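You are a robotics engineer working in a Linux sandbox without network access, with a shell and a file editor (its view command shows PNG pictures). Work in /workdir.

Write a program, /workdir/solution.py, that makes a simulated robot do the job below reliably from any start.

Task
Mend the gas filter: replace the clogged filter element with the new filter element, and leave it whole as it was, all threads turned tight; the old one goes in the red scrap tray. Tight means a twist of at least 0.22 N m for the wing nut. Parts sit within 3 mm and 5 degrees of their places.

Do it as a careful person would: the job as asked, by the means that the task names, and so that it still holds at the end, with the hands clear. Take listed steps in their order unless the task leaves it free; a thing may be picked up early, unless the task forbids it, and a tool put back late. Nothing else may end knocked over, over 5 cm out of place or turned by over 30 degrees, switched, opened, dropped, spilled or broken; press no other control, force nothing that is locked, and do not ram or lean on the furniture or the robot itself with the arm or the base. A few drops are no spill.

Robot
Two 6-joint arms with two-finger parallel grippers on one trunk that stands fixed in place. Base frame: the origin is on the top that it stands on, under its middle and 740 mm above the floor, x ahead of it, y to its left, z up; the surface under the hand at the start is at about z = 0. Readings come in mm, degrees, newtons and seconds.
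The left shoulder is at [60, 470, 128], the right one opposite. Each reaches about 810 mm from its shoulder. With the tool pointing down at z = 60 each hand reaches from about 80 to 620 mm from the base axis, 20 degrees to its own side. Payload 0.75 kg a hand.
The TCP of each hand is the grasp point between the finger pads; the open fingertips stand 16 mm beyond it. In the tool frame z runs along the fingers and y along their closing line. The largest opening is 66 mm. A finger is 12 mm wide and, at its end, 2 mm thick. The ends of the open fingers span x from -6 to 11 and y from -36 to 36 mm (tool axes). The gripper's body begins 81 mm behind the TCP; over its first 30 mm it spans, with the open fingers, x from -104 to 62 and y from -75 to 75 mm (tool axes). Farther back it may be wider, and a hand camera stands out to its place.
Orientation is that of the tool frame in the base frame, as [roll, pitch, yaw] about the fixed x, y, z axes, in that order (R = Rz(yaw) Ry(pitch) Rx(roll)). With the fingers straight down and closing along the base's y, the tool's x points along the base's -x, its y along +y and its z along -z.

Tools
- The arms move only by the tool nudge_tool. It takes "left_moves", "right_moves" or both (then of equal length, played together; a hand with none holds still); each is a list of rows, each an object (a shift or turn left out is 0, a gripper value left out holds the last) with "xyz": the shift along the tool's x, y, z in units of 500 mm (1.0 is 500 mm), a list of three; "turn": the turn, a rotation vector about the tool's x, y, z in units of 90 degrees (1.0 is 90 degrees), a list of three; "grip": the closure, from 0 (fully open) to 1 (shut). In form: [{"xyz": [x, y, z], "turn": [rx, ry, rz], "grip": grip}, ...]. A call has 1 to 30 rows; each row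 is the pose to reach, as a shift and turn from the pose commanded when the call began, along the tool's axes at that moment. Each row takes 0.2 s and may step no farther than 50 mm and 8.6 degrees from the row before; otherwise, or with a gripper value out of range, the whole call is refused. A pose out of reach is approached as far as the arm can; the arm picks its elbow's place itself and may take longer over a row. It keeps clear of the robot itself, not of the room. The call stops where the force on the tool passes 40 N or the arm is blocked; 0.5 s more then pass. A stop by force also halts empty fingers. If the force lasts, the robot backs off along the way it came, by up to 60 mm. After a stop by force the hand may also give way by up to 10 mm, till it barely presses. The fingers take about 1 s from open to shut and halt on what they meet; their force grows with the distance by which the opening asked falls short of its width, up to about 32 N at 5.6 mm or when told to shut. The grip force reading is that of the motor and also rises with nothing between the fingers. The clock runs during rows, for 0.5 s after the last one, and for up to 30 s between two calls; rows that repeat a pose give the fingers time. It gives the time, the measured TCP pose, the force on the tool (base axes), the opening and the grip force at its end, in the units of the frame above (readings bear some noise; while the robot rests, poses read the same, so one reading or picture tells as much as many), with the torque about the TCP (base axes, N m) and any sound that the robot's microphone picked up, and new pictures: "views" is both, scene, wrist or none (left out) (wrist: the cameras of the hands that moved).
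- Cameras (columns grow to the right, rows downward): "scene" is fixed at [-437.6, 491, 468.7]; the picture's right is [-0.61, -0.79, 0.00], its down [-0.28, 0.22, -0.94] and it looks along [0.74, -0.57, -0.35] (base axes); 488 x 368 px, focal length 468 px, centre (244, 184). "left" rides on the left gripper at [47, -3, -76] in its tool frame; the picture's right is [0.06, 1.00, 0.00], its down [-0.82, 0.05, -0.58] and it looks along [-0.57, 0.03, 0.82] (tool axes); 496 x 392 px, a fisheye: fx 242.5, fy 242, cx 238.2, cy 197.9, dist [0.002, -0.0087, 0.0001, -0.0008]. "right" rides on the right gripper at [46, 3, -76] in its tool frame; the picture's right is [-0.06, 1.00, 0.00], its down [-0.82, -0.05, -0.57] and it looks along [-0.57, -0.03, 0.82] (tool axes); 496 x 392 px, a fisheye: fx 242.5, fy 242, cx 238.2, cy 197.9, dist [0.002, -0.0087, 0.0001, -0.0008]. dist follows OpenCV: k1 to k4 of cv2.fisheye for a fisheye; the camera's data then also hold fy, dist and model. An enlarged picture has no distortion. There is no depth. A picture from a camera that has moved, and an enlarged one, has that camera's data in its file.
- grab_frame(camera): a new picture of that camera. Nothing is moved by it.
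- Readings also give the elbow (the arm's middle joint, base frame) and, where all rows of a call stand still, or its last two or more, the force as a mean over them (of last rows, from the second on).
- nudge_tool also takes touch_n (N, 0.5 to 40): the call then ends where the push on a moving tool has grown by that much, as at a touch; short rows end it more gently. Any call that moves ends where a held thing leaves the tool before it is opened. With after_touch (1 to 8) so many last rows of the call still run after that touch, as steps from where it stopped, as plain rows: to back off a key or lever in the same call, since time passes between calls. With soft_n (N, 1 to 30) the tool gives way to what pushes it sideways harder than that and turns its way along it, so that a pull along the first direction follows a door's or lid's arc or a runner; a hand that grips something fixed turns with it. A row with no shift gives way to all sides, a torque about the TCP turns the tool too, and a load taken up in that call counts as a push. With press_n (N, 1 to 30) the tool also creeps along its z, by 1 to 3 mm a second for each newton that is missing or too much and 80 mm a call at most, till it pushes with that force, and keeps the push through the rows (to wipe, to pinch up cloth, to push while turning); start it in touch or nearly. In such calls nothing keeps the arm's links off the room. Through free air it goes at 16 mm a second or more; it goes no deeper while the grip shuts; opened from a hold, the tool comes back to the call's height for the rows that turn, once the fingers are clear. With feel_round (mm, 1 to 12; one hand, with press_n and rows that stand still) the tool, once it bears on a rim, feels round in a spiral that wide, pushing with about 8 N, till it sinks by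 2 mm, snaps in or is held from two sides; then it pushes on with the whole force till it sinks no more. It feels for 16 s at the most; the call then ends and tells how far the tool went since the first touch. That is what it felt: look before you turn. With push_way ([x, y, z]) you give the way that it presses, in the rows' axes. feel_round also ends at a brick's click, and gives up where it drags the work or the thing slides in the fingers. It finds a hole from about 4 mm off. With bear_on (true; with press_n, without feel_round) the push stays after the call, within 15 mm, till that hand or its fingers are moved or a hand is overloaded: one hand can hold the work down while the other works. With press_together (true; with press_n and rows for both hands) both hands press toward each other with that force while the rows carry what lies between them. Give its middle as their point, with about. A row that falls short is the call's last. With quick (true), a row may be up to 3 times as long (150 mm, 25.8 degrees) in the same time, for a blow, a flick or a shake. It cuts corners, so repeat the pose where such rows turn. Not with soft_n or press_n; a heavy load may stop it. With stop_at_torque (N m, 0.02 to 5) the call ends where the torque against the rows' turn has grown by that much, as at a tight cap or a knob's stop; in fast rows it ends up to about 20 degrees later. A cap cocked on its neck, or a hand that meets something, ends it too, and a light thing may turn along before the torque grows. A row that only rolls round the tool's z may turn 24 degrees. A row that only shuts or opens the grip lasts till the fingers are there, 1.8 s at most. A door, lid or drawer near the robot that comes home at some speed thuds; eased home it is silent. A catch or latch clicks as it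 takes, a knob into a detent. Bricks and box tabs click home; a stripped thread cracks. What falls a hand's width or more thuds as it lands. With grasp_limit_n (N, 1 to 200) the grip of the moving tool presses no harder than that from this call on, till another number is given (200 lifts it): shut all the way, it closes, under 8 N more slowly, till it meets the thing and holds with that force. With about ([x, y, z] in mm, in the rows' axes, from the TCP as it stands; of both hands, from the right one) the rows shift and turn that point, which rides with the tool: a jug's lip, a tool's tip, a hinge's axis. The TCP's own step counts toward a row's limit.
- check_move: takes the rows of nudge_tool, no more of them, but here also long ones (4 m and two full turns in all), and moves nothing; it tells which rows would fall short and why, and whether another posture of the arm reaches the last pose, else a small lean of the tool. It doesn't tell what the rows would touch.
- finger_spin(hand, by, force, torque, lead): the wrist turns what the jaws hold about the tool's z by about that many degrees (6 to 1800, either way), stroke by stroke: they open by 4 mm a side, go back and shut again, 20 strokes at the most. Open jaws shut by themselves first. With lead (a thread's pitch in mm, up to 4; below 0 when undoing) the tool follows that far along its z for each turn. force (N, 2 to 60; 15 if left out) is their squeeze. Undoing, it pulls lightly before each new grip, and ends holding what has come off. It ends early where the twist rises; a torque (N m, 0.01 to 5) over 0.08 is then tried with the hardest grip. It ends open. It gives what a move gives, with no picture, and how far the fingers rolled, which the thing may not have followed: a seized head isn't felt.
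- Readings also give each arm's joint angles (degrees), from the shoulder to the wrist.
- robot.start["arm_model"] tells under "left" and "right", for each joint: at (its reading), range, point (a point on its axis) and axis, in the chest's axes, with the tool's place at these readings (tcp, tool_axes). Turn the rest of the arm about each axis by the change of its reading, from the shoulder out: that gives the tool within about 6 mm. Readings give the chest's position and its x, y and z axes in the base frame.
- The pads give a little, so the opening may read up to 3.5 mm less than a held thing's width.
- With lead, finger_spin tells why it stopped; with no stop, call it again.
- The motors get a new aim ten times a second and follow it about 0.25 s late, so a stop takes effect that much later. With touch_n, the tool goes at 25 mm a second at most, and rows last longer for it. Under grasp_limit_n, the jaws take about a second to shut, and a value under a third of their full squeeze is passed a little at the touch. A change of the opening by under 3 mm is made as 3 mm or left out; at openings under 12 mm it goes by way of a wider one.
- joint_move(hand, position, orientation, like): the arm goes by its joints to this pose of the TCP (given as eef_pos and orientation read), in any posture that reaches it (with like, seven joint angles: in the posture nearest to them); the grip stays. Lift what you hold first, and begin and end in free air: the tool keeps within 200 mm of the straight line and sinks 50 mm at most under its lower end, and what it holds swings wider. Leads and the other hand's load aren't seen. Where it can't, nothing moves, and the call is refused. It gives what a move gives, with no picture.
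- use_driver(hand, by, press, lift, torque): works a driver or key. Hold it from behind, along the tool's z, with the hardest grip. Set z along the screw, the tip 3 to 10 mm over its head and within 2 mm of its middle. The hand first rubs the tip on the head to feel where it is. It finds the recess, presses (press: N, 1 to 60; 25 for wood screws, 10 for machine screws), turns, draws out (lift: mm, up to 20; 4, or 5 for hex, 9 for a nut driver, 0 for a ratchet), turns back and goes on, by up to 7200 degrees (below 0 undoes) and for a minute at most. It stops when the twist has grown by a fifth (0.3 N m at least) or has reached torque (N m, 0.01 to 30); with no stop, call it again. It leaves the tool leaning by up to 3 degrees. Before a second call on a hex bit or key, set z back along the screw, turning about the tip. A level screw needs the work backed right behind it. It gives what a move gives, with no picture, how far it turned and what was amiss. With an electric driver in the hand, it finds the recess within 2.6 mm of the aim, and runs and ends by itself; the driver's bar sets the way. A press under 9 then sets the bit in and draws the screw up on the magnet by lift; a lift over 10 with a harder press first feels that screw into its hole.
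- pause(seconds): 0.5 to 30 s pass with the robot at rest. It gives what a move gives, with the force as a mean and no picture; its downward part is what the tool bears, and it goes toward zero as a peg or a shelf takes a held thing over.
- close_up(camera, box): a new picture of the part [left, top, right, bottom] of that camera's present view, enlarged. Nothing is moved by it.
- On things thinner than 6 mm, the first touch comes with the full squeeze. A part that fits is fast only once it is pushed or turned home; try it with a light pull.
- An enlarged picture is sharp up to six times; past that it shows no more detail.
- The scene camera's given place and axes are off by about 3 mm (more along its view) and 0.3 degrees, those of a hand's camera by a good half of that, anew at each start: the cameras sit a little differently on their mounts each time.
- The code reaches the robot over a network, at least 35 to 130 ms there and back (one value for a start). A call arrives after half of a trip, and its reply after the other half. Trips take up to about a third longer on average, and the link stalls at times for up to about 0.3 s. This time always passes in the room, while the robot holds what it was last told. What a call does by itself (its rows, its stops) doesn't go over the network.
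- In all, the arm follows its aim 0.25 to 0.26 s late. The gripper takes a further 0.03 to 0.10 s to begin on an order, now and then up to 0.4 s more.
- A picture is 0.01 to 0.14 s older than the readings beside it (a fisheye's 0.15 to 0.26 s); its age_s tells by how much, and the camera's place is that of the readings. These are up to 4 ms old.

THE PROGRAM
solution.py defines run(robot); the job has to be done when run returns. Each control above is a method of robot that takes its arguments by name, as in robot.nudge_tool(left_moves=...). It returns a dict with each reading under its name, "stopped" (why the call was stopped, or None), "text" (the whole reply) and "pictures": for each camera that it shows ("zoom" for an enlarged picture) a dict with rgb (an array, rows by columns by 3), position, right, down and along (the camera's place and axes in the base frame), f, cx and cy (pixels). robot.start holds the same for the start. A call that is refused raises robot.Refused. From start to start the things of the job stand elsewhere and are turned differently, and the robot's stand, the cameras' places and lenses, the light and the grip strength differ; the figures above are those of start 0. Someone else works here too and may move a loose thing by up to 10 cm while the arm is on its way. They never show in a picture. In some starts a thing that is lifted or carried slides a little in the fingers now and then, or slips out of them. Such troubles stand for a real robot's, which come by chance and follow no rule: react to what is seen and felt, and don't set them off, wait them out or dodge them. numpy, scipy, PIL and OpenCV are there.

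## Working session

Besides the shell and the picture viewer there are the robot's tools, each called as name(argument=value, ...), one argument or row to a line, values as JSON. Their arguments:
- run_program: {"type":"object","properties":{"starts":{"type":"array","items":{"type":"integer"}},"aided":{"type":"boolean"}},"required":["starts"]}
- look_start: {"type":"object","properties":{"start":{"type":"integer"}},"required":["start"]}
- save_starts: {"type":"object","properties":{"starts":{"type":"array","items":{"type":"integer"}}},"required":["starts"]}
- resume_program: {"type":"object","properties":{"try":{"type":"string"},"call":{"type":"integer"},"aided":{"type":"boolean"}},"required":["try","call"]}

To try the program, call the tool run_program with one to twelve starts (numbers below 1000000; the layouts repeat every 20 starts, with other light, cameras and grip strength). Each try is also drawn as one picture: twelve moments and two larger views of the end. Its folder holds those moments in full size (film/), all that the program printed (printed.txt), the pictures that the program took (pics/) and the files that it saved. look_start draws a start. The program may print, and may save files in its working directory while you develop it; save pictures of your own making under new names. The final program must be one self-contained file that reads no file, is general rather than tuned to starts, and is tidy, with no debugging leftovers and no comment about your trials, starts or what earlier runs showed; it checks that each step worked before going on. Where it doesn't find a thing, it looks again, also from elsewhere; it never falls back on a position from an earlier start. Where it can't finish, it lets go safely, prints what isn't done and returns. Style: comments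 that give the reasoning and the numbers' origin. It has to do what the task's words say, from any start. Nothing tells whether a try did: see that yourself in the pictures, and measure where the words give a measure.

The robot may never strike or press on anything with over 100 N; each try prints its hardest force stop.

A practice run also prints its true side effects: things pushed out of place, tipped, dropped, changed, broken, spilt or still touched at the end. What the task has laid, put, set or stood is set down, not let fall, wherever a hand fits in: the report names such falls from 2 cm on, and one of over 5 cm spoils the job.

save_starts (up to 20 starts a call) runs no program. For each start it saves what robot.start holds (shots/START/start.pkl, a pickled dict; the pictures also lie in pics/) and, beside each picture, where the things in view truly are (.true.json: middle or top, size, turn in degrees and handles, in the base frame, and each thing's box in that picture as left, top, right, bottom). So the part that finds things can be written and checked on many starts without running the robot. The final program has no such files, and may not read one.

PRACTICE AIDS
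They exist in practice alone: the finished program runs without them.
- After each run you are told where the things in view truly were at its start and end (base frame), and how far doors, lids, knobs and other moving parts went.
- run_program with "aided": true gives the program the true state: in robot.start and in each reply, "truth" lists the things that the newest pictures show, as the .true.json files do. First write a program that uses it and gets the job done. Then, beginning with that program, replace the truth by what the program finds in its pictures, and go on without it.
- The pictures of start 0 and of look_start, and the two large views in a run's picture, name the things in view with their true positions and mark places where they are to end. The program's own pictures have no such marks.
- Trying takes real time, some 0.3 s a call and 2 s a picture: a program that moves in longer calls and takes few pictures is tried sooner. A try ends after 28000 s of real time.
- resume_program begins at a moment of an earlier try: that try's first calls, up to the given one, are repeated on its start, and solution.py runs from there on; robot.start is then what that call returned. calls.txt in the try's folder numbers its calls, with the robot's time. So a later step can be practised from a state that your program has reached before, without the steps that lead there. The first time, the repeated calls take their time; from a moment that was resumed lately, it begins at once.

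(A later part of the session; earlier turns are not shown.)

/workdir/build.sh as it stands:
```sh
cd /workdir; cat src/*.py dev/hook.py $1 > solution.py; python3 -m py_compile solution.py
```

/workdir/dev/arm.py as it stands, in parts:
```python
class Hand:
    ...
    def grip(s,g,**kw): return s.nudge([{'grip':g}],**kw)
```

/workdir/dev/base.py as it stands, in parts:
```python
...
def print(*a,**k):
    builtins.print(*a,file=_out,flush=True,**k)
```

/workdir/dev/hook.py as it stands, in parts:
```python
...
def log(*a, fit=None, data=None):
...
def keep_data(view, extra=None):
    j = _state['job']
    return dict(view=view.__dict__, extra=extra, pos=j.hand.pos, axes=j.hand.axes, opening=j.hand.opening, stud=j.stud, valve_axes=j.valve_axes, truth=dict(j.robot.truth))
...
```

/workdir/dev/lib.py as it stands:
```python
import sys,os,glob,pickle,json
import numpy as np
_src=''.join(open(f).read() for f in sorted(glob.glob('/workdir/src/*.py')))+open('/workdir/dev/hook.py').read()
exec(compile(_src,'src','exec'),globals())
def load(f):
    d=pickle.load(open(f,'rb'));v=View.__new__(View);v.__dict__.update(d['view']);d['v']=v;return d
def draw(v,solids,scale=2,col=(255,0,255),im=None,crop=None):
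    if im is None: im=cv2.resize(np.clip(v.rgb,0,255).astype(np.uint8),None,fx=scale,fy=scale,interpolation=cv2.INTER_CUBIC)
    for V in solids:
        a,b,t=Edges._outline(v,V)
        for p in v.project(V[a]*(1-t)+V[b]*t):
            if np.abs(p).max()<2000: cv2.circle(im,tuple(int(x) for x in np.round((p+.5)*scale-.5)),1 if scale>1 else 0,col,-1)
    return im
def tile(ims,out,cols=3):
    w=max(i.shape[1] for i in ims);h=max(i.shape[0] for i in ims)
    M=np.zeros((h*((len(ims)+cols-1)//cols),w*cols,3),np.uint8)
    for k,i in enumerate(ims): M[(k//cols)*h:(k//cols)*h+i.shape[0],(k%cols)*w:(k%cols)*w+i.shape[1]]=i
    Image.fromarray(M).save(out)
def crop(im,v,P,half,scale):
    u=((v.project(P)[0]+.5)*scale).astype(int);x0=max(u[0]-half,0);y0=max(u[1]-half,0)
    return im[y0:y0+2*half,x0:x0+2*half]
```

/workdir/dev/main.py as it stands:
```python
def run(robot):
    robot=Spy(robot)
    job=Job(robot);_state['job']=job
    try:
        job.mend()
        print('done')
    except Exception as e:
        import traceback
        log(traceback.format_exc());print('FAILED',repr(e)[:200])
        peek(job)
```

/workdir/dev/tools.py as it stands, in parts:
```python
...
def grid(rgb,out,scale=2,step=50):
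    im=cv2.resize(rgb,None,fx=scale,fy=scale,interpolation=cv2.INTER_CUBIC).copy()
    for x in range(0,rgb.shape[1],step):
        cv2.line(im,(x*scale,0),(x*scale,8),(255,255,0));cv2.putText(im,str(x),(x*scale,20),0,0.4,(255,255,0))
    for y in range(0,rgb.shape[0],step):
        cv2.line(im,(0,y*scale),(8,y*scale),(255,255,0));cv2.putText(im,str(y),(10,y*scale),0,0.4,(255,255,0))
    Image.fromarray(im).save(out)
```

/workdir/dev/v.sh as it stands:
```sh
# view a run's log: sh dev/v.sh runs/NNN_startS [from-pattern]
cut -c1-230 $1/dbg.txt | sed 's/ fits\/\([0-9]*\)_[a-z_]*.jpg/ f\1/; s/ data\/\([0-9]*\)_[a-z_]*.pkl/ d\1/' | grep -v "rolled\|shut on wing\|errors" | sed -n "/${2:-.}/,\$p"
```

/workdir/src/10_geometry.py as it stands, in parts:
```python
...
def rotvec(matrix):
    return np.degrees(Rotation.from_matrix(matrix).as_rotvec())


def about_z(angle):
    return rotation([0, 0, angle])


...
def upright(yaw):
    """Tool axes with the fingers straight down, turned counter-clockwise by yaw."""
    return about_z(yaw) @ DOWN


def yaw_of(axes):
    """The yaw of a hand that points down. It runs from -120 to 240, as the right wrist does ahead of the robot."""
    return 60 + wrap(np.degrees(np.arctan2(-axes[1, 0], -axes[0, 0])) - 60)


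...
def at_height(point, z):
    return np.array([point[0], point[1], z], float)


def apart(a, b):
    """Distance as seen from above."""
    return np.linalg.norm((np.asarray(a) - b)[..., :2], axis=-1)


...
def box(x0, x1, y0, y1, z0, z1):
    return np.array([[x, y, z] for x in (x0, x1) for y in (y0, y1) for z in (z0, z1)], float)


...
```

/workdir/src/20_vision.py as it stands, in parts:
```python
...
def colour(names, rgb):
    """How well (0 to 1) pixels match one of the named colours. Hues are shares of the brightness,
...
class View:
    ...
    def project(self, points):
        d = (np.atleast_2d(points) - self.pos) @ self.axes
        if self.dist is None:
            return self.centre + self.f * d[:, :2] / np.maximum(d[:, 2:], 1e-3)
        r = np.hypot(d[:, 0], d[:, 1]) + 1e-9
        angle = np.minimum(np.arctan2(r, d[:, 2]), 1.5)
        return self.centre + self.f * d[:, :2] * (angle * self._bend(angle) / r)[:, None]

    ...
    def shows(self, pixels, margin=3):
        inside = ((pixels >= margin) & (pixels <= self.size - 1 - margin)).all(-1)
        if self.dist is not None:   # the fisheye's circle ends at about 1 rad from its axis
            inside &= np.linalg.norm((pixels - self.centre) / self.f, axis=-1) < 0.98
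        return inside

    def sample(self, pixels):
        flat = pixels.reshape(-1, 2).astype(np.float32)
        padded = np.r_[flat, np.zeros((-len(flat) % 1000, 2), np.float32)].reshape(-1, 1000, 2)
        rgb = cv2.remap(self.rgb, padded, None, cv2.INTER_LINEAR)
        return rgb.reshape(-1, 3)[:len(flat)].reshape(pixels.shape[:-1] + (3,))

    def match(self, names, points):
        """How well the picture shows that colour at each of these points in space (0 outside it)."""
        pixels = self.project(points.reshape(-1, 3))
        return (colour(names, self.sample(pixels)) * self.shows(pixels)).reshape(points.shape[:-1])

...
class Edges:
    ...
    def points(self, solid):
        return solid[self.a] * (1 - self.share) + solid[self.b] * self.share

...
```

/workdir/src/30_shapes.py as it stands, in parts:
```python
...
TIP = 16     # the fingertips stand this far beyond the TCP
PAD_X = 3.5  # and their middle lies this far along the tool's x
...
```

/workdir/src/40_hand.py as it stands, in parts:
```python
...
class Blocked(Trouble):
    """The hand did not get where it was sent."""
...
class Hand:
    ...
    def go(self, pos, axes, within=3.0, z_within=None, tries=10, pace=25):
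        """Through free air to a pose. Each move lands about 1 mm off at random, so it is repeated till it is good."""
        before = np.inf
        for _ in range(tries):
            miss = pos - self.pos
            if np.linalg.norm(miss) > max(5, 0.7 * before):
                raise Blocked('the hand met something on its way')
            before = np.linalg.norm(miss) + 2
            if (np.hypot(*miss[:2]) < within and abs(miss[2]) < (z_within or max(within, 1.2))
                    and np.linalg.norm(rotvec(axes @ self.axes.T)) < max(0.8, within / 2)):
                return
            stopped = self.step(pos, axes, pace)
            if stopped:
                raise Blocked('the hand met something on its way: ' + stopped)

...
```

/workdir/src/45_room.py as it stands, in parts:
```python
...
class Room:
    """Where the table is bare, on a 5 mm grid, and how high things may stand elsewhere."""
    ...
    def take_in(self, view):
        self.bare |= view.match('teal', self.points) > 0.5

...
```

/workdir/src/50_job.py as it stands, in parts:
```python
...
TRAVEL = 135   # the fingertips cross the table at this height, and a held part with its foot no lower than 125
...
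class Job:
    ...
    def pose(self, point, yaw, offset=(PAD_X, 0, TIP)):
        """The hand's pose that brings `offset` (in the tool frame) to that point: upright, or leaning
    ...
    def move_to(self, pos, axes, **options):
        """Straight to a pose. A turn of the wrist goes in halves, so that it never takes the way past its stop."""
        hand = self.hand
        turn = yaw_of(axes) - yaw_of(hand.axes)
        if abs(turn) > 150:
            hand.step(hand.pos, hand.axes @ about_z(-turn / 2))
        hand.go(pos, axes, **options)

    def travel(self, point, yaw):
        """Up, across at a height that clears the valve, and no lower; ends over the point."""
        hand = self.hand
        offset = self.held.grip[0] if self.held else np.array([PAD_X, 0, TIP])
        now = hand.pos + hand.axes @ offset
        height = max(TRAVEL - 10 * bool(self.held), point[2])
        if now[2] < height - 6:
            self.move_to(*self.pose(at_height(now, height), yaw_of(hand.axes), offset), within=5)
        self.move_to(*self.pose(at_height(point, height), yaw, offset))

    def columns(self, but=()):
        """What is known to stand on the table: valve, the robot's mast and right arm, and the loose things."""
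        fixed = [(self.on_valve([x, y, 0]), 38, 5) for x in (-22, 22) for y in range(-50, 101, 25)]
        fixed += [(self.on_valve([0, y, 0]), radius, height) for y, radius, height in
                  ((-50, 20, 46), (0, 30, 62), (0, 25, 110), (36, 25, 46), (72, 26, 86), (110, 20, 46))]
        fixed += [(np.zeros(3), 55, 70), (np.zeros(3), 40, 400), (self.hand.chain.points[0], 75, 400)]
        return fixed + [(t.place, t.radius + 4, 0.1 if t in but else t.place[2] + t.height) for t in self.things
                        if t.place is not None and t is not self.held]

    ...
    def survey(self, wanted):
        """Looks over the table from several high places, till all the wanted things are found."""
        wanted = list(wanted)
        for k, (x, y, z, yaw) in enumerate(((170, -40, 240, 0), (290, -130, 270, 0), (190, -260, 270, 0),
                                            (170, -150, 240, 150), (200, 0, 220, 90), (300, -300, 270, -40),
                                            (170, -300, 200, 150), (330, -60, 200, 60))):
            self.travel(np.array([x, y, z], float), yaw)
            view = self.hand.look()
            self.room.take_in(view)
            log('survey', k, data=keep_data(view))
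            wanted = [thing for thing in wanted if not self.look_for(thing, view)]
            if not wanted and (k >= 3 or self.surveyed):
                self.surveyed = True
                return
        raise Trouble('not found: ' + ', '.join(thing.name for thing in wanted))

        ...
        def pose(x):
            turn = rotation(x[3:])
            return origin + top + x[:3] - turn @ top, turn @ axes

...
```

View /workdir/runs/017_start4/film.png

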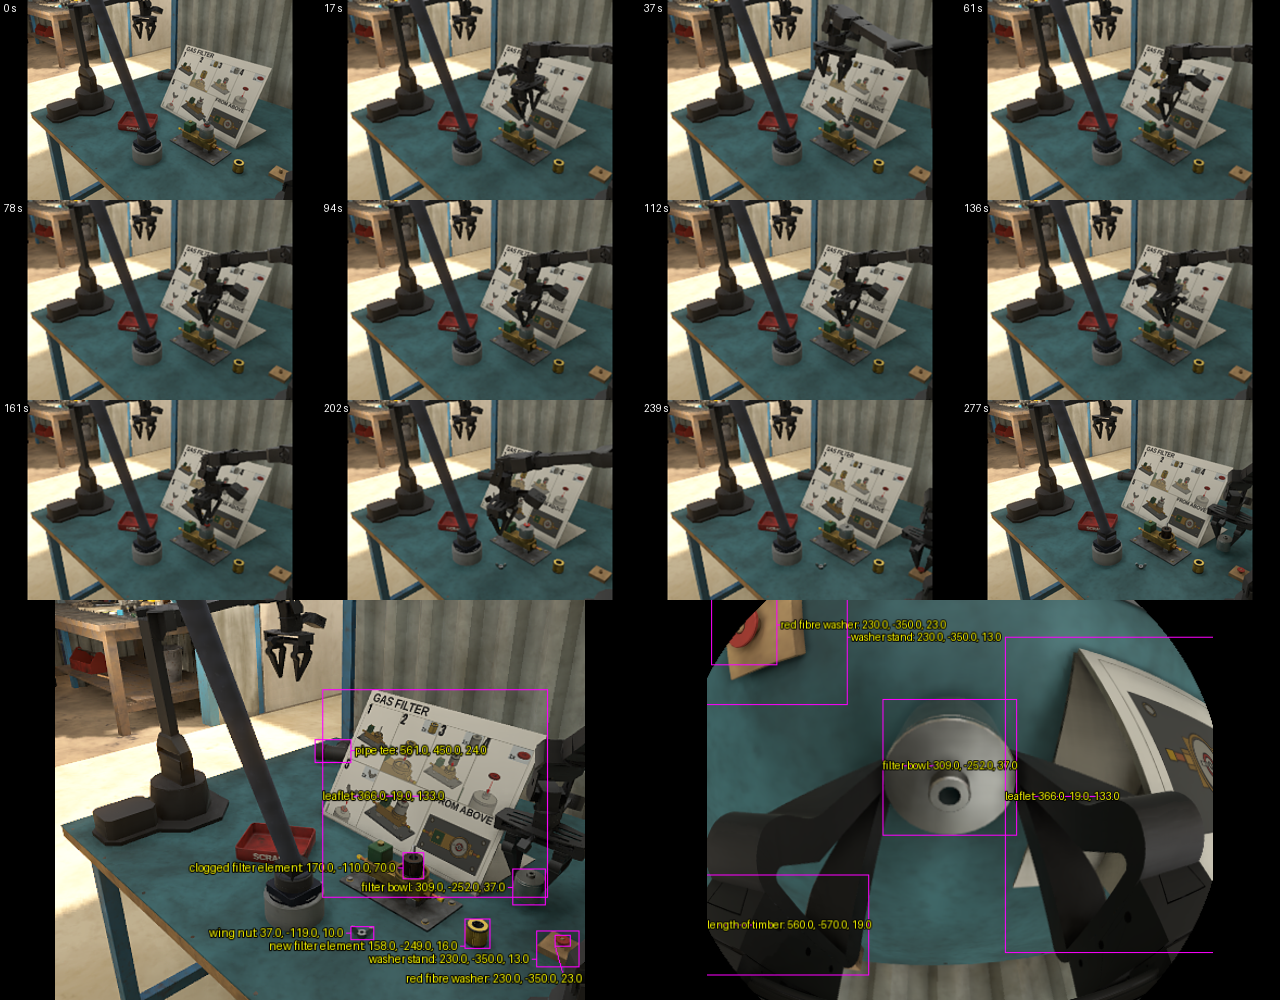

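```bash
cd /workdir; cat > /tmp/t.py <<'E'
import glob,json,numpy as np
for s in range(20):
    T={}
    for f in glob.glob(f'shots/{s}/**/*.true.json',recursive=True):
        d=json.load(open(f));d=d['things'] if 'things' in d else d
        for t in d: T[t['name']]=t
    l=T.get('leaflet');st=np.array(T['filter bowl']['centre'][:2])
    if not l: print(s,'no leaflet');continue
    a=np.radians(l['yaw']);R=np.array([[np.cos(a),-np.sin(a)],[np.sin(a),np.cos(a)]])
    rel=lambda n:(np.round(R.T@(np.array(T[n]['centre'][:2])-l['centre'][:2])).tolist() if n in T else None)
    print(s,l['centre'],l['size'],l['yaw'],'stud',rel('filter bowl'),'new',rel('new filter element'),'stand',rel('washer stand'),'tray',rel('red scrap tray'), T['red scrap tray']['centre'] if 'red scrap tray' in T else None)
E
python3 /tmp/t.py 2>&1 | cut -c1-260; for s in 1 2 3 6; do tail -4 runs/017_start$s/calls.txt | cut -c1-400; done
```

```text
0 [546.0, 30.0, 133.0] [420.0, 193.0, 265.0] -78.0 stud [31.0, -289.0] new [17.0, -187.0] stand [278.0, -280.0] tray [-195.0, -354.0] [159.0, 147.0, 15.0]
1 [421.0, -52.0, 133.0] [420.0, 193.0, 265.0] -88.0 stud [-1.0, -251.0] new [166.0, -254.0] stand [241.0, -200.0] tray [-228.0, -311.0] [102.0, 165.0, 15.0]
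2 [511.0, -67.0, 133.0] [420.0, 193.0, 265.0] -71.0 stud [-7.0, -305.0] new [152.0, -414.0] stand [240.0, -327.0] tray None None
3 [538.0, 60.0, 133.0] [420.0, 193.0, 265.0] -79.0 stud [67.0, -286.0] new [175.0, -268.0] stand [314.0, -273.0] tray [-142.0, -198.0] [316.0, 162.0, 15.0]
4 [361.0, 20.0, 133.0] [420.0, 193.0, 265.0] -95.0 stud [146.0, -179.0] new [286.0, -179.0] stand [380.0, -98.0] tray None None
5 [470.0, 65.0, 133.0] [420.0, 193.0, 265.0] -96.0 stud [150.0, -236.0] new [364.0, -345.0] stand [383.0, -151.0] tray [-138.0, -365.0] [121.0, 240.0, 15.0]
6 [483.0, -11.0, 133.0] [420.0, 193.0, 265.0] -82.0 stud [61.0, -274.0] new [1.0, -395.0] stand [307.0, -248.0] tray [-240.0, -328.0] [125.0, 181.0, 15.0]
7 no leaflet
8 [570.0, -78.0, 133.0] [420.0, 193.0, 265.0] -77.0 stud [-85.0, -288.0] new [81.0, -272.0] stand [162.0, -284.0] tray [-339.0, -348.0] [155.0, 174.0, 15.0]
9 [500.0, -103.0, 133.0] [420.0, 193.0, 265.0] -107.0 stud [89.0, -266.0] new [188.0, -423.0] stand [301.0, -138.0] tray None None
10 no leaflet
11 [530.0, -71.0, 133.0] [420.0, 193.0, 265.0] -84.0 stud [-38.0, -257.0] new [8.0, -461.0] stand [207.0, -223.0] tray [-293.0, -326.0] [175.0, 186.0, 15.0]
12 [446.0, -144.0, 133.0] [420.0, 193.0, 265.0] -103.0 stud [78.0, -265.0] new [76.0, -169.0] stand [298.0, -153.0] tray None None
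13 [538.0, -78.0, 133.0] [420.0, 193.0, 265.0] -92.0 stud [-9.0, -268.0] new [-49.0, -174.0] stand [229.0, -200.0] tray [-260.0, -335.0] [212.0, 194.0, 15.0]
14 [568.0, 137.0, 133.0] [420.0, 193.0, 265.0] -73.0 stud [6.0, -313.0] new [173.0, -409.0] stand [253.0, -326.0] tray [-208.0, -385.0] [139.0, 223.0, 15.0]
15 [517.0, -107.0, 133.0] [420.0, 193.0, 265.0] -81.0 stud [6.0, -302.0] new [139.0, -399.0] stand [252.0, -280.0] tray None None
16 [521.0, -48.0, 133.0] [420.0, 193.0, 265.0] -99.0 stud [51.0, -246.0] new [187.0, -271.0] stand [279.0, -149.0] tray [-183.0, -385.0] [169.0, 193.0, 15.0]
17 [456.0, -126.0, 133.0] [420.0, 193.0, 265.0] -87.0 stud [24.0, -188.0] new [162.0, -358.0] stand [267.0, -140.0] tray None None
18 [518.0, -42.0, 133.0] [420.0, 193.0, 265.0] -108.0 stud [157.0, -262.0] new [79.0, -181.0] stand [366.0, -131.0] tray [-60.0, -441.0] [117.0, 151.0, 15.0]
19 [533.0, -38.0, 133.0] [420.0, 193.0, 265.0] -70.0 stud [8.0, -336.0] new [138.0, -393.0] stand [254.0, -362.0] tray None None
248 308.0 s nudge_tool
249 308.9 s nudge_tool
250 308.9 s close_up
251 309.0 s grab_frame
262 316.3 s nudge_tool
263 317.1 s nudge_tool
264 317.1 s close_up
265 317.1 s grab_frame
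266 323.4 s nudge_tool
267 324.3 s nudge_tool
268 324.4 s close_up
269 324.4 s grab_frame
244 300.0 s nudge_tool
245 300.8 s nudge_tool
246 300.9 s close_up
247 300.9 s grab_frame
```

```bash
cd /workdir; python3 - <<'E'
p='src/40_hand.py';s=open(p).read()
s=s.replace('''        before = np.inf
        for _ in range(tries):
            miss = pos - self.pos
            if np.linalg.norm(miss) > max(5, 0.7 * before):
                raise Blocked('the hand met something on its way')
            before = np.linalg.norm(miss) + 2
''','''        for k in range(tries):
            miss = pos - self.pos
            if k and np.linalg.norm(miss) > 4: log('      miss', k, miss, self.force, self.q, self.slack, self.band)
            if k > 1 and np.linalg.norm(miss) > 4 and self.force @ miss / np.linalg.norm(miss) < -18:
                raise Blocked('the hand met something on its way')
''')
open(p,'w').write(s)
E
cat > /tmp/t.py <<'E'
exec(open('/workdir/dev/lib.py').read())
ims=[]
for r in ['017_start%d'%i for i in range(1,7)]:
    room=Room();paper=np.zeros_like(room.bare);seen=paper.copy()
    for f in sorted(glob.glob(f'runs/{r}/data/*survey*')):
        d=load(f);v=d['v'];room.take_in(v)
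        px=v.project(room.points.reshape(-1,3));rgb=v.sample(px)
        paper|=((colour('grey',rgb)>.5)&(rgb.mean(-1)>130)&v.shows(px)).reshape(paper.shape)
    im=np.zeros(paper.shape+(3,),np.uint8);im[paper]=(230,230,230);im[room.bare]=(60,130,130)
    im=cv2.resize(im,None,fx=3,fy=3,interpolation=cv2.INTER_NEAREST)
    l=d['truth']['leaflet'];c=box(-210,210,-96.5,96.5,0,0)[[0,2,6,4]]@about_z(l['yaw']).T+l['centre']
    c=c+d['stud']-np.array(d['truth']['filter bowl']['centre'])
    cv2.polylines(im,[((c[:,:2]-room.points[0,0,:2])/5*3+1)[:,::-1].astype(np.int32)],True,(255,0,0))
    ims.append(im[::-1,::-1].copy())
tile(ims,'/tmp/m.png',3)
E
python3 /tmp/t.py
```

```text
(no output)
```

View /tmp/m.png

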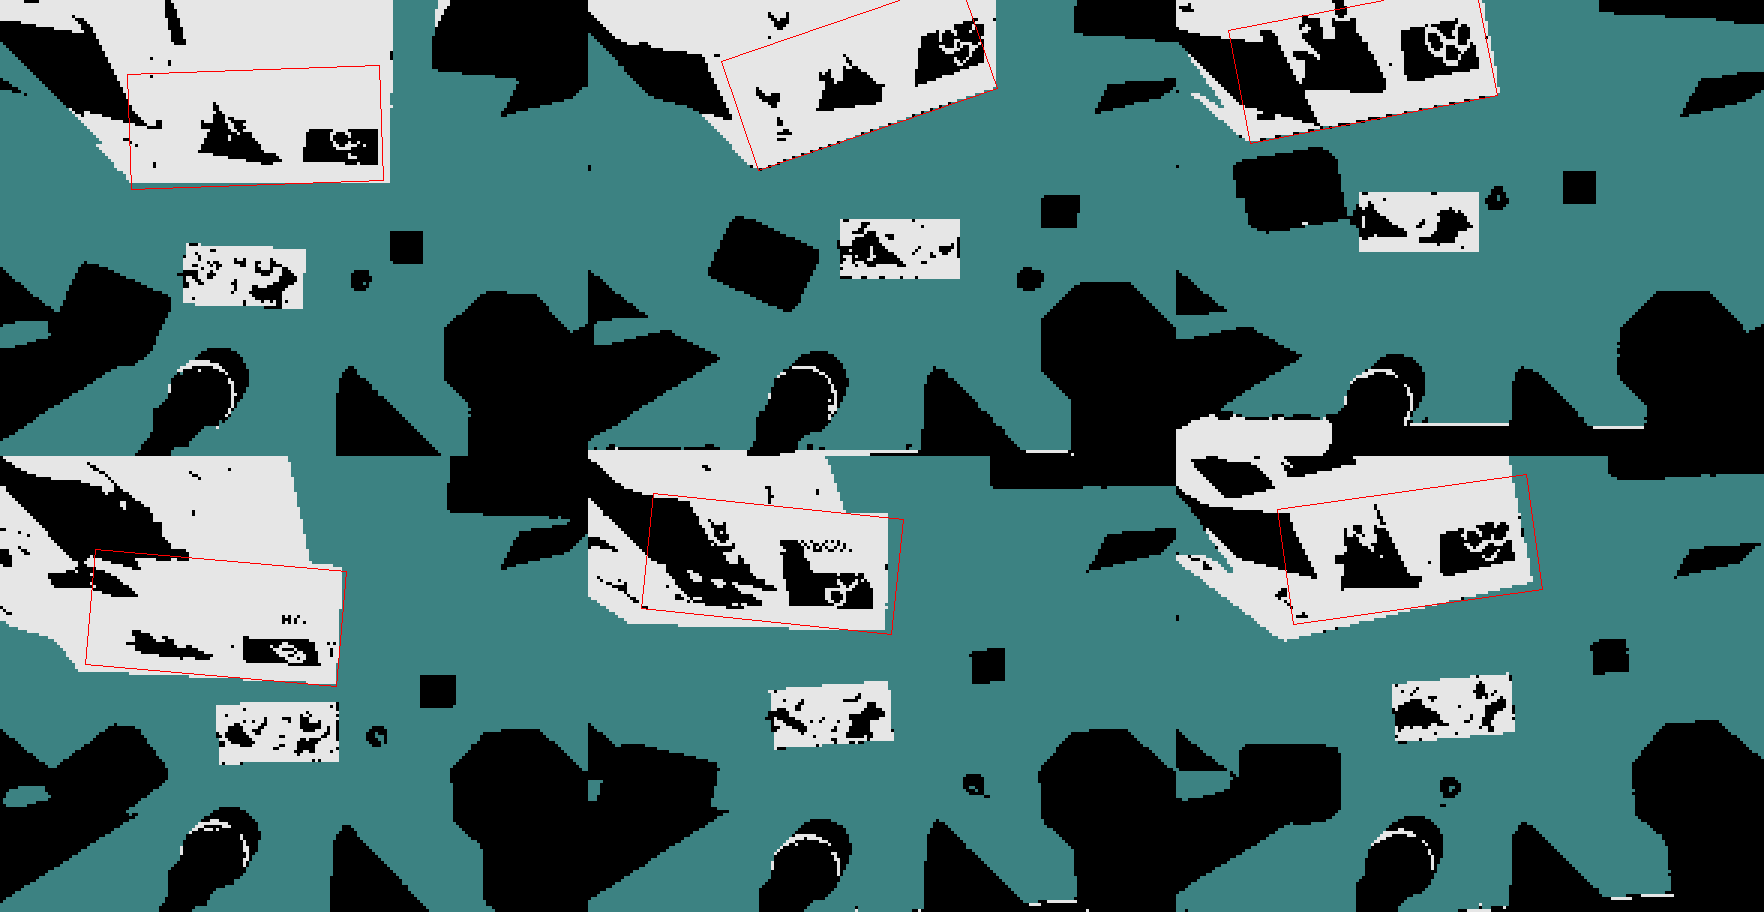

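```bash
cd /workdir; cat > src/45_room.py <<'E'
# ---------------------------------------------------------------- free room

class Room:
    """Where the table is bare, on a 5 mm grid, and how high things may stand elsewhere."""
    CELL = 5

    def __init__(self):
        x, y = np.arange(-120, 640, self.CELL), np.arange(-600, 380, self.CELL)
        self.points = np.stack([*np.meshgrid(x, y, indexing='ij'), np.zeros((len(x), len(y)))], -1)
        self.bare = np.zeros(self.points.shape[:2], bool)
        self.leaflet = None   # the middle of its front edge, and its axes with x leading back from there

    def at(self, grid, points):
        index = np.round((points[..., :2] - self.points[0, 0, :2]) / self.CELL).astype(int)
        return grid[tuple(np.moveaxis(np.clip(index, 0, np.array(grid.shape) - 1), -1, 0))]

    def take_in(self, view):
        self.bare |= view.match('teal', self.points) > 0.5

    def find_leaflet(self):
        """The leaflet is the only tall thing: a tent 420 mm wide that faces the robot. It shows as a straight
        edge of that length with bare table before it and beside its ends, and none behind."""
        along = np.linspace(-200, 200, 17)
        marks = [(1, [[-8, y, 0] for y in along]), (-1, [[x, y, 0] for x in (8, 60) for y in along]),
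                 (0.5, [[x, y, 0] for x in (5, 15, 25) for y in (-220, 220)])]
        middles, best = self.points[50::2, ::2].reshape(-1, 3), 0.85
        for yaw in range(-45, 46, 3):
            score = sum(weight * self.at(self.bare, middles[:, None] + np.array(points) @ about_z(yaw).T).mean(1)
                        for weight, points in marks)
            if score.max() > best:
                best, self.leaflet = score.max(), (middles[score.argmax()], about_z(yaw))
        log('leaflet', best, self.leaflet and (self.leaflet[0], rotvec(self.leaflet[1])[2]))

    def leaflet_height(self, points, margin=8):
        """It is 193 mm deep and 265 high, and its face rises 2 mm for each mm back; its sides are upright."""
        if self.leaflet is None:
            return np.zeros(points.shape[:-1])
        back, along, _ = np.moveaxis((points - self.leaflet[0]) @ self.leaflet[1], -1, 0)
        return np.clip(2 * (back + margin), 0, 265 + margin) * (np.abs(along) < 210 + margin) * (back < 193 + margin)

    def heights(self, columns):
        """columns: (middle, radius, height) of what is known. Whatever else hides the table is taken to rise
        as steeply as the leaflet."""
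        known = np.max([(apart(self.points, middle) < radius) * height for middle, radius, height in columns], axis=0)
        depth = ndimage.distance_transform_edt(~self.bare & (known == 0)) * self.CELL
        return np.max([known, np.where(depth > self.CELL, 2 * depth, 0), self.leaflet_height(self.points)], axis=0)


def hand_points(opening):
    """Points on the underside of the hand, in the tool frame: both fingers, the body and the camera."""
    fingers = [[x, side * (opening / 2 + 2 + 0.5 * up), TIP - up]
               for up in (0, 20, 40, 70) for side in (-1, 1) for x in (-6 - 0.2 * up, 11 + 0.2 * up)]
    body = [[x, y, -81] for x in np.linspace(-104, 62, 7) for y in np.linspace(-75, 75, 7)]
    return np.array(fingers + body + [[x, y, -66] for x in (35, 75) for y in (-22, 22)], float)


E
python3 - <<'E'
p='/workdir/src/50_job.py';s=open(p).read()
a=s.index("    def travel(self");b=s.index("    def columns(")
s=s[:a]+'''    def travel(self, point, yaw):
        """Up, and across at a height that clears the valve and the leaflet; ends over the point."""
        hand = self.hand
        offset = self.held.grip[0] if self.held else np.array([PAD_X, 0, TIP])
        now, was = hand.pos + hand.axes @ offset, yaw_of(hand.axes)
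        swept = np.array([(hand_points(66) - offset) @ upright(was + k * (yaw - was)).T
                          + at_height(now + k * (point - now), 0) for k in np.linspace(0, 1, 12)])
        over = self.room.leaflet_height(swept, 15) - swept[..., 2]
        height = max(TRAVEL - 10 * bool(self.held), point[2])
        if over.max() > height: log('      travel higher', over.max(), over[-1].max())
        if now[2] < max(height, over.max()) - 6:
            self.move_to(*self.pose(at_height(now, max(height, over.max())), was, offset), within=5)
        if over.max() > height:
            self.move_to(*self.pose(at_height(point, over.max()), yaw, offset), within=5)
        self.move_to(*self.pose(at_height(point, max(height, over[-1].max())), yaw, offset))

'''+s[b:]
s=s.replace('''((170, -40, 240, 0), (290, -130, 270, 0), (190, -260, 270, 0),
                                            (170, -150, 240, 150), (200, 0, 220, 90), (300, -300, 270, -40),
                                            (170, -300, 200, 150), (330, -60, 200, 60))):''','''((170, -40, 280, 0), (290, -130, 280, 0), (190, -260, 280, 0),
                                            (170, -150, 280, 150), (200, 0, 220, 90), (300, -300, 270, -40),
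                                            (170, -300, 200, 150), (330, -60, 200, 60))):''')
s=s.replace('''            log('survey', k, data=keep_data(view))
''','''            log('survey', k, data=keep_data(view))
            if k == 3 and not self.surveyed:
                self.room.find_leaflet()
''')
open(p,'w').write(s)
E
cat > /tmp/t.py <<'E'
exec(open('/workdir/dev/lib.py').read())
import time
for r in ['017_start%d'%i for i in range(1,7)]:
    room=Room()
    for f in sorted(glob.glob(f'runs/{r}/data/*survey*'))[:4]:
        d=load(f);room.take_in(d['v'])
    t=time.time();room.find_leaflet()
    l=d['truth']['leaflet'];c=np.array([0,-96.5,0])@about_z(l['yaw']).T+l['centre']
    R=d['valve_axes'];print('   true',R@(c-np.array(d['truth']['filter bowl']['centre']))+d['stud'],l['yaw']+90+rotvec(R)[2],time.time()-t)
E
python3 /tmp/t.py; sh build.sh dev/main.py
```

```text
[0] leaflet 1.25 (array([330., -70.,   0.]), np.float64(0.0)) 
   true [329.4  -57.77  56.  ] -0.507148046877989 0.5417170524597168
[0] leaflet 1.33 (array([ 420., -100.,    0.]), np.float64(18.000000000000004)) 
   true [ 422.25 -104.19   56.  ] 19.1743739572295 0.5357663631439209
[0] leaflet 1.33 (array([ 600., -540.,    0.]), np.float64(-3.0000000000000004)) 
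   true [439.88  45.88  56.  ] 10.32051922736203 0.5360217094421387
[0] leaflet 1.25 (array([270.,  20.,   0.]), np.float64(-3.0000000000000004)) 
   true [267.81  29.68  56.  ] -3.3113460862025947 0.5419445037841797
[0] leaflet 1.42 (array([350., 100.,   0.]), np.float64(0.0)) 
   true [351.71  92.01  56.  ] -1.6967765682293567 0.5262777805328369
[0] leaflet 1.33 (array([ 600., -560.,    0.]), np.float64(0.0)) 
   true [378.15 -10.22  56.  ] 13.14064894650498 0.3856205940246582
```

run_program(
  starts=[1,2,3,4,6,7,8,9],
  aided=true,
)

```text
start 1: the program ran to its end; ended at 520 s after 459 calls; force stops 0; side effects: fv nut is still touched; picture: runs/018_start1/film.png
truly, at the start (base frame, mm): new filter element middle [173.0, -227.0, 16.0], turned -140.0 degrees; filter bowl middle [170.0, -60.0, 77.0], turned -90.0 degrees; red fibre washer middle [170.0, -60.0, 101.0], turned -90.0 degrees; wing nut middle [170.0, -60.0, 112.0], turned -90.0 degrees; scrap top [102.0, 165.0, 4.0], turned -111.0 degrees; leaflet middle [421.0, -52.0, 133.0], turned -88.0 degrees; washer stand middle [230.0, -300.0, 13.0], turned -90.0 degrees; red scrap tray middle [102.0, 165.0, 15.0], turned -111.0 degrees
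truly, at the end (base frame, mm): new filter element middle [170.0, -60.0, 70.0], turned -142.0 degrees; filter bowl middle [170.0, -59.0, 77.0], turned -90.0 degrees; red fibre washer middle [170.0, -59.0, 102.0], turned -90.0 degrees; wing nut middle [170.0, -60.0, 118.0], turned 165.0 degrees; clogged filter element middle [102.0, 170.0, 20.0], turned -86.0 degrees; scrap top [102.0, 165.0, 4.0], turned -111.0 degrees; leaflet middle [421.0, -52.0, 133.0], turned -88.0 degrees; red scrap tray middle [102.0, 165.0, 15.0], turned -111.0 degrees; washer stand middle [229.0, -301.0, 13.0], turned -90.0 degrees; pipe tee middle [561.0, 500.0, 24.0], turned -65.0 degrees
FAILED Lost('a part slipped out of the fingers')

start 2: the program ran to its end; ended at 697 s after 591 calls; force stops 0; side effects: none; picture: runs/018_start2/film.png
truly, at the start (base frame, mm): new filter element middle [169.0, -346.0, 16.0], turned 70.0 degrees; filter bowl middle [220.0, -160.0, 77.0], turned -90.0 degrees; red fibre washer middle [220.0, -160.0, 101.0], turned -90.0 degrees; wing nut middle [220.0, -160.0, 112.0], turned -90.0 degrees; scrap top [194.0, 79.0, 4.0], turned -115.0 degrees; washer stand middle [280.0, -400.0, 13.0], turned -90.0 degrees; pipe tee middle [611.0, 400.0, 24.0], turned -65.0 degrees; length of timber middle [610.0, -620.0, 19.0], turned -94.0 degrees; leaflet middle [511.0, -67.0, 133.0], turned -71.0 degrees
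truly, at the end (base frame, mm): filter bowl middle [219.0, -160.0, 77.0], turned -84.0 degrees; red fibre washer middle [220.0, -159.0, 101.0], turned -87.0 degrees; wing nut middle [220.0, -160.0, 112.0], turned 32.0 degrees; clogged filter element middle [195.0, 81.0, 20.0], turned -90.0 degrees; scrap top [194.0, 79.0, 4.0], turned -115.0 degrees; washer stand middle [278.0, -401.0, 13.0], turned -90.0 degrees; leaflet middle [511.0, -67.0, 133.0], turned -71.0 degrees; pipe tee middle [611.0, 400.0, 24.0], turned -65.0 degrees; red scrap tray middle [194.0, 79.0, 15.0], turned -115.0 degrees
done

start 3: the program ran to its end; ended at 674 s after 568 calls; force stops 0; side effects: none; picture: runs/018_start3/film.png
truly, at the start (base frame, mm): new filter element middle [308.0, -163.0, 16.0], turned -82.0 degrees; filter bowl middle [270.0, -60.0, 77.0], turned -90.0 degrees; red fibre washer middle [270.0, -60.0, 101.0], turned -90.0 degrees; wing nut middle [270.0, -60.0, 112.0], turned -90.0 degrees; scrap top [316.0, 162.0, 4.0], turned -79.0 degrees; red scrap tray middle [316.0, 162.0, 15.0], turned -79.0 degrees; washer stand middle [330.0, -300.0, 13.0], turned -90.0 degrees; leaflet middle [538.0, 60.0, 133.0], turned -79.0 degrees
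truly, at the end (base frame, mm): new filter element middle [270.0, -60.0, 70.0], turned -14.0 degrees; filter bowl middle [270.0, -59.0, 77.0], turned -91.0 degrees; red fibre washer middle [270.0, -60.0, 101.0], turned -88.0 degrees; wing nut middle [270.0, -60.0, 112.0], turned 32.0 degrees; clogged filter element middle [318.0, 166.0, 20.0], turned -21.0 degrees; scrap top [315.0, 162.0, 4.0], turned -79.0 degrees; washer stand middle [327.0, -299.0, 13.0], turned -90.0 degrees; leaflet middle [538.0, 60.0, 133.0], turned -79.0 degrees; red scrap tray middle [315.0, 162.0, 15.0], turned -79.0 degrees
done

start 4: the program ran to its end; ended at 680 s after 565 calls; force stops 0; side effects: none; picture: runs/018_start4/film.png
truly, at the start (base frame, mm): new filter element middle [158.0, -249.0, 16.0], turned 173.0 degrees; filter bowl middle [170.0, -110.0, 77.0], turned -90.0 degrees; red fibre washer middle [170.0, -110.0, 101.0], turned -90.0 degrees; wing nut middle [170.0, -110.0, 112.0], turned -90.0 degrees; washer stand middle [230.0, -350.0, 13.0], turned -90.0 degrees; pipe tee middle [561.0, 450.0, 24.0], turned -65.0 degrees; length of timber middle [560.0, -570.0, 19.0], turned -94.0 degrees; leaflet middle [361.0, 20.0, 133.0], turned -95.0 degrees
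truly, at the end (base frame, mm): filter bowl middle [171.0, -110.0, 77.0], turned -90.0 degrees; red fibre washer middle [170.0, -109.0, 101.0], turned -93.0 degrees; wing nut middle [170.0, -110.0, 112.0], turned 38.0 degrees; clogged filter element middle [110.0, 179.0, 20.0], turned -36.0 degrees; scrap top [108.0, 181.0, 4.0], turned -55.0 degrees; washer stand middle [230.0, -351.0, 13.0], turned -90.0 degrees; pipe tee middle [561.0, 450.0, 24.0], turned -65.0 degrees; leaflet middle [361.0, 20.0, 133.0], turned -95.0 degrees; red scrap tray middle [108.0, 181.0, 15.0], turned -55.0 degrees
done

start 6: the program ran to its end; ended at 657 s after 552 calls; force stops 0; side effects: none; picture: runs/018_start6/film.png
truly, at the start (base frame, mm): new filter element middle [92.0, -67.0, 16.0], turned 54.0 degrees; filter bowl middle [220.0, -110.0, 77.0], turned -90.0 degrees; red fibre washer middle [220.0, -110.0, 101.0], turned -90.0 degrees; wing nut middle [220.0, -110.0, 112.0], turned -90.0 degrees; scrap top [125.0, 181.0, 4.0], turned -94.0 degrees; leaflet middle [483.0, -11.0, 133.0], turned -82.0 degrees; washer stand middle [280.0, -350.0, 13.0], turned -90.0 degrees; red scrap tray middle [125.0, 181.0, 15.0], turned -94.0 degrees
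truly, at the end (base frame, mm): new filter element middle [220.0, -110.0, 70.0], turned 15.0 degrees; filter bowl middle [220.0, -110.0, 77.0], turned -91.0 degrees; red fibre washer middle [220.0, -109.0, 101.0], turned -88.0 degrees; wing nut middle [220.0, -110.0, 112.0], turned 31.0 degrees; clogged filter element middle [125.0, 177.0, 20.0], turned -94.0 degrees; scrap top [125.0, 181.0, 4.0], turned -94.0 degrees; washer stand middle [280.0, -349.0, 13.0], turned -90.0 degrees; leaflet middle [483.0, -11.0, 133.0], turned -82.0 degrees; red scrap tray middle [125.0, 181.0, 15.0], turned -94.0 degrees; pipe tee middle [611.0, 450.0, 24.0], turned -65.0 degrees
done

start 7: the program ran to its end; ended at 516 s after 457 calls; force stops 0; side effects: none; picture: runs/018_start7/film.png
truly, at the start (base frame, mm): new filter element middle [180.0, -336.0, 16.0], turned 58.0 degrees; filter bowl middle [170.0, -160.0, 77.0], turned -90.0 degrees; red fibre washer middle [170.0, -160.0, 101.0], turned -90.0 degrees; wing nut middle [170.0, -160.0, 112.0], turned -90.0 degrees; scrap top [170.0, 98.0, 4.0], turned -94.0 degrees; washer stand middle [230.0, -400.0, 13.0], turned -90.0 degrees; pipe tee middle [561.0, 400.0, 24.0], turned -65.0 degrees; length of timber middle [560.0, -620.0, 19.0], turned -94.0 degrees
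truly, at the end (base frame, mm): filter bowl middle [170.0, -160.0, 77.0], turned -90.0 degrees; red fibre washer middle [231.0, -400.0, 23.0], turned -156.0 degrees; clogged filter element middle [172.0, 105.0, 20.0], turned -89.0 degrees; scrap top [170.0, 98.0, 4.0], turned -94.0 degrees; washer stand middle [231.0, -400.0, 13.0], turned -90.0 degrees; leaflet middle [417.0, -75.0, 133.0], turned -83.0 degrees; length of timber middle [560.0, -620.0, 19.0], turned -94.0 degrees; pipe tee middle [561.0, 400.0, 24.0], turned -65.0 degrees
FAILED Trouble('the washer could not be picked up')

start 8: the program ran to its end; ended at 679 s after 560 calls; force stops 0; side effects: none; picture: runs/018_start8/film.png
truly, at the start (base frame, mm): new filter element middle [323.0, -218.0, 16.0], turned -21.0 degrees; filter bowl middle [270.0, -60.0, 77.0], turned -90.0 degrees; red fibre washer middle [270.0, -60.0, 101.0], turned -90.0 degrees; wing nut middle [270.0, -60.0, 112.0], turned -90.0 degrees; scrap top [155.0, 174.0, 4.0], turned -106.0 degrees; red scrap tray middle [155.0, 174.0, 15.0], turned -106.0 degrees; washer stand middle [330.0, -300.0, 13.0], turned -90.0 degrees; leaflet middle [570.0, -78.0, 133.0], turned -77.0 degrees
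truly, at the end (base frame, mm): new filter element middle [270.0, -60.0, 70.0], turned -21.0 degrees; filter bowl middle [270.0, -59.0, 77.0], turned -90.0 degrees; red fibre washer middle [270.0, -59.0, 101.0], turned -84.0 degrees; wing nut middle [270.0, -60.0, 112.0], turned 30.0 degrees; clogged filter element middle [157.0, 175.0, 20.0], turned -40.0 degrees; scrap top [155.0, 173.0, 4.0], turned -106.0 degrees; washer stand middle [328.0, -300.0, 13.0], turned -90.0 degrees; leaflet middle [570.0, -78.0, 133.0], turned -77.0 degrees; red scrap tray middle [155.0, 173.0, 15.0], turned -106.0 degrees
done

start 9: the program ran to its end; ended at 714 s after 577 calls; force stops 0; side effects: none; picture: runs/018_start9/film.png
truly, at the start (base frame, mm): new filter element middle [41.0, -159.0, 16.0], turned -29.0 degrees; filter bowl middle [220.0, -110.0, 77.0], turned -90.0 degrees; red fibre washer middle [220.0, -110.0, 101.0], turned -90.0 degrees; wing nut middle [220.0, -110.0, 112.0], turned -90.0 degrees; scrap top [197.0, 136.0, 4.0], turned -56.0 degrees; washer stand middle [280.0, -350.0, 13.0], turned -90.0 degrees; leaflet middle [500.0, -103.0, 133.0], turned -107.0 degrees; pipe tee middle [611.0, 450.0, 24.0], turned -65.0 degrees
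truly, at the end (base frame, mm): filter bowl middle [220.0, -109.0, 77.0], turned -90.0 degrees; red fibre washer middle [220.0, -109.0, 101.0], turned -34.0 degrees; wing nut middle [220.0, -110.0, 112.0], turned 21.0 degrees; clogged filter element middle [195.0, 138.0, 20.0], turned -92.0 degrees; scrap top [197.0, 136.0, 4.0], turned -56.0 degrees; washer stand middle [280.0, -350.0, 13.0], turned -90.0 degrees; leaflet middle [500.0, -103.0, 133.0], turned -107.0 degrees; red scrap tray middle [197.0, 136.0, 15.0], turned -56.0 degrees; pipe tee middle [611.0, 450.0, 24.0], turned -65.0 degrees
done
```

```bash
cd /workdir; sh dev/v.sh runs/018_start1 "wing nut screw_on" | grep -v "^    [~^]*$" | head -40; sh dev/v.sh runs/018_start7 "washer onto_stud" | head -60; grep -h leaflet runs/018_start*/dbg.txt | grep -v truth | cut -c1-100
```

```text
[398] ===== wing nut screw_on 
[405]   wings 132.0 37.71 11.89 
[405] measure wing nut [  36.03 -128.3     1.93  131.38] [-0.85  0.05  0.61] [55 29 16 23] [0.83 1.   0.67 0.85] [0.11 0.03 0.56 0.19] f078 d079
[405] best_yaw -71.12 [   5.   -348.57] 
[409]   wings 18.0 4.18 3.89 
[409] measure wing nut [  36.03 -128.3     1.93   18.  ] [0. 0. 0.] [0 0 0 0] [0. 0. 0. 0.] [ 3.   3.   1.2 20. ] f080 d081
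[416]   wings 39.0 3.08 3.05 
[416] measure wing nut [  36.03 -128.3     1.93   39.  ] [0. 0. 0.] [0 0 0 0] [0. 0. 0. 0.] [ 6.   6.   1.2 20. ] f082 d083
[416]   spot wing nut [ -20 -120    0] 0.85 
[418]   wings 130.5 38.82 12.53 
[418] measure wing nut [ -19.49 -120.4     2.32  129.49] [ 0.51 -0.4   2.32] [58 31 12 23] [0.83 1.   0.46 0.79] [0.04 0.03 0.5  0.2 ] f084 d085
[423]   wings 130.5 38.69 13.74 
[423] measure wing nut [ -20.32 -119.94    2.01  129.71] [-0.83  0.46 -0.31] [52 29 19 23] [0.79 1.   0.79 0.85] [0.1  0.03 0.52 0.19] f086 d087
[423] best_yaw -72.79 [ -50.35 -348.49] 
[429]   wings 129.0 39.15 14.94 
[429] measure wing nut [ -20.55 -120.17    2.39  130.05] [-0.22 -0.22  0.38] [58 31 24 23] [0.82 1.   0.86 0.77] [0.02 0.03 0.3  0.15] f088 d089
[437]     [-0.23 -0.37  0.09 -0.1  -0.1  -0.33] [34 38 23 31] [-0.48 -0.37  0.52  0.04  0.96 -0.06] [34 38 25 32] 
[437] grip wing nut [-0.23 -0.37  0.09 -0.1  -0.1  -0.33] origin [ 1.   -0.33 18.43] [34 38 23 31] [0.39 1.   0.66 0.82] [0.09 0.03 0.17 0.19 0.24 0.12] f090 d091
[439]       miss 1 [1.4  3.09 4.13] [-2.9 -7.3 -2. ] [75.22 14.43 88.11 -0.51 77.53 75.38] [-0.11  0.63 -0.32 -0.13  0.21 -0.14] [0.11 0.63 0.32 0.13 0.21 0.14] 
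[446] sight [ 1.01 -1.14 -0.56 -0.14  0.32 -0.18] [169  21   0  39  39   0  12  12  13] [0.11 0.22 0.17 0.08 0.05 0.04] f092
[448]     [-0.05 -0.    0.12 -0.17 -0.11  1.38] [ 0 38 19 26] [-0.37 -0.04  0.73 -0.26  1.56  1.99] [ 0 38 32 24] 
[448] grip wing nut [-0.05 -0.    0.12 -0.17 -0.11  1.38] origin [ 0.94 -0.41 18.54] [ 0 38 19 26] [0.   1.   0.54 0.68] [0.1  0.03 0.19 0.26 0.29 0.17] f093 d094
[450]   over stud [-0.46  0.08  2.12] 
[451]   pressed [-0.29  0.24  0.82] [-1.8 -2.1 12.8] [-0.2   0.05 -0.18] 
[453]       truth wing nut [170.0, -60.0, 118.0] yaw 49.0 tilt 0 [109.0, 128.0] 
[454]   turned [-2.88 -3.11  4.69] [ -2.  -10.4  11. ] [0.1  0.04 0.  ] 
[456]       truth wing nut [170.0, -60.0, 118.0] yaw 152.0 tilt 0 [108.0, 127.0] 
[457]   >> nudge_tool stopped in row 4 (right hand): the held thing left the tool; the commanded pose is now the measured one ['stopped in row 4 (right hand): the held thing left the tool; the commanded pose is now the measured on
[457] Traceback (most recent call last):
  File "solution.py", line 1328, in run
    job.mend()
  File "solution.py", line 1263, in mend
    deliver()
  File "solution.py", line 1232, in screw_on
    self.start_thread()
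  File "solution.py", line 1226, in start_thread
    if not self.pull_nut():
           ~~~~~~~~~~~~~^^
  File "solution.py", line 1181, in pull_nut
    hand.nudge([{}] * 8, press_n=4, push_way=[0, 0, -1])
[393] ===== washer onto_stud 
[400] measure washer [ 226.06 -401.45   20.08  -67.  ] [ 0.4  -0.7  -0.46] [127] [1.] [0.07 0.02 0.28 2.11] f071 d072
[400] best_yaw 0 [  20.     20.     10.     20.     10.      5.     20.     15.     20.     10.   -334.92 -334.92] 
[405] measure washer [ 225.94 -401.13   20.69  -65.85] [-0.11  0.32  0.61] [144] [1.] [0.05 0.02 0.13 1.85] f073 d074
[410]   shut on washer pos [ 229.92 -401.48   33.9 ] rot [ 0.04 -0.24 -0.32] F [-0.7 -0.7  0. ] T [ 0.13 -0.16 -0.05] w 19.8 16.5 q6 21.98 t 470.3 
[417] measure washer [ 226.33 -401.73   20.41  -68.39] [ 0.39 -0.6  -0.28] [125] [1.] [0.07 0.02 0.3  2.16] f075 d076
[417] best_yaw 0 [  20.     20.     10.     20.     10.      5.     20.     15.     20.     10.   -334.59 -334.59] 
[420] measure washer [ 226.06 -401.27   20.38  -68.51] [-0.27  0.46 -0.03] [143] [1.] [0.05 0.02 0.13 1.84] f077 d078
[424]   shut on washer pos [ 230.34 -400.3    34.98] rot [ 0.04 -0.44 -0.02] F [ 1.   1.1 -0.5] T [-0.01 -0.06  0.04] w 19.8 15.5 q6 22.11 t 484.2 
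[431] measure washer [ 226.09 -400.66   20.79  -70.81] [0.03 0.61 0.41] [126] [1.] [0.07 0.02 0.3  2.13] f079 d080
[431] best_yaw 0 [  20.     20.     10.     20.     10.      5.     20.     15.     20.     10.   -334.21 -334.21] 
[434] measure washer [ 225.77 -400.15   20.7   -65.89] [-0.32  0.51 -0.09] [144] [1.] [0.05 0.02 0.13 1.83] f081 d082
[439]   shut on washer pos [ 230.26 -399.3    34.4 ] rot [ 0.24 -0.15  0.18] F [-2.8  0.   0. ] T [-0.02 -0.07  0.05] w 19.8 16.4 q6 21.62 t 498.9 
[446] measure washer [ 226.01 -400.     20.58  -64.85] [ 0.24  0.15 -0.13] [127] [1.] [0.07 0.02 0.28 2.17] f083 d084
[446] best_yaw 0 [  20.     20.     10.     20.     10.      5.     20.     15.     20.     10.   -334.42 -334.42] 
[450] measure washer [ 225.65 -399.68   20.52  -60.02] [-0.35  0.32 -0.06] [141] [1.] [0.05 0.02 0.14 1.88] f085 d086
[454]   shut on washer pos [ 229.12 -400.98   33.41] rot [-0.25  0.46 -0.02] F [ 5.8  0.4 -0.7] T [-0.02  0.22 -0.03] w 19.8 15.6 q6 21.94 t 514.5 
[455] Traceback (most recent call last):
  File "solution.py", line 1328, in run
    job.mend()
    ~~~~~~~~^^
  File "solution.py", line 1262, in mend
    self.take(thing)
    ~~~~~~~~~^^^^^^^
  File "solution.py", line 1028, in take
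    raise Trouble('the %s could not be picked up' % thing.name)
<run_path>.Trouble: the washer could not be picked up
 
[457]       truth red fibre washer [231.0, -400.0, 23.0] yaw -156.0 tilt 0 [21.0, 24.0] 
[457]       truth washer stand [231.0, -400.0, 13.0] yaw -90.0 tilt 0 [0.0, 25.0] 
[44] leaflet 1.25 (array([330., -70.,   0.]), np.float64(0.0)) 
[48] leaflet 1.33 (array([ 420., -100.,    0.]), np.float64(18.000000000000004)) 
[45] leaflet 1.33 (array([440.,  50.,   0.]), np.float64(9.0)) 
[43] leaflet 1.33 (array([270.,  30.,   0.]), np.float64(-3.0000000000000004)) 
[47] leaflet 1.33 (array([ 600., -560.,    0.]), np.float64(0.0)) 
[49] leaflet 1.33 (array([ 320., -100.,    0.]), np.float64(6.000000000000002)) 
[46] leaflet 1.42 (array([ 480., -100.,    0.]), np.float64(12.000000000000002)) 
[43] leaflet 1.33 (array([400., -50.,   0.]), np.float64(-12.000000000000002)) 
```

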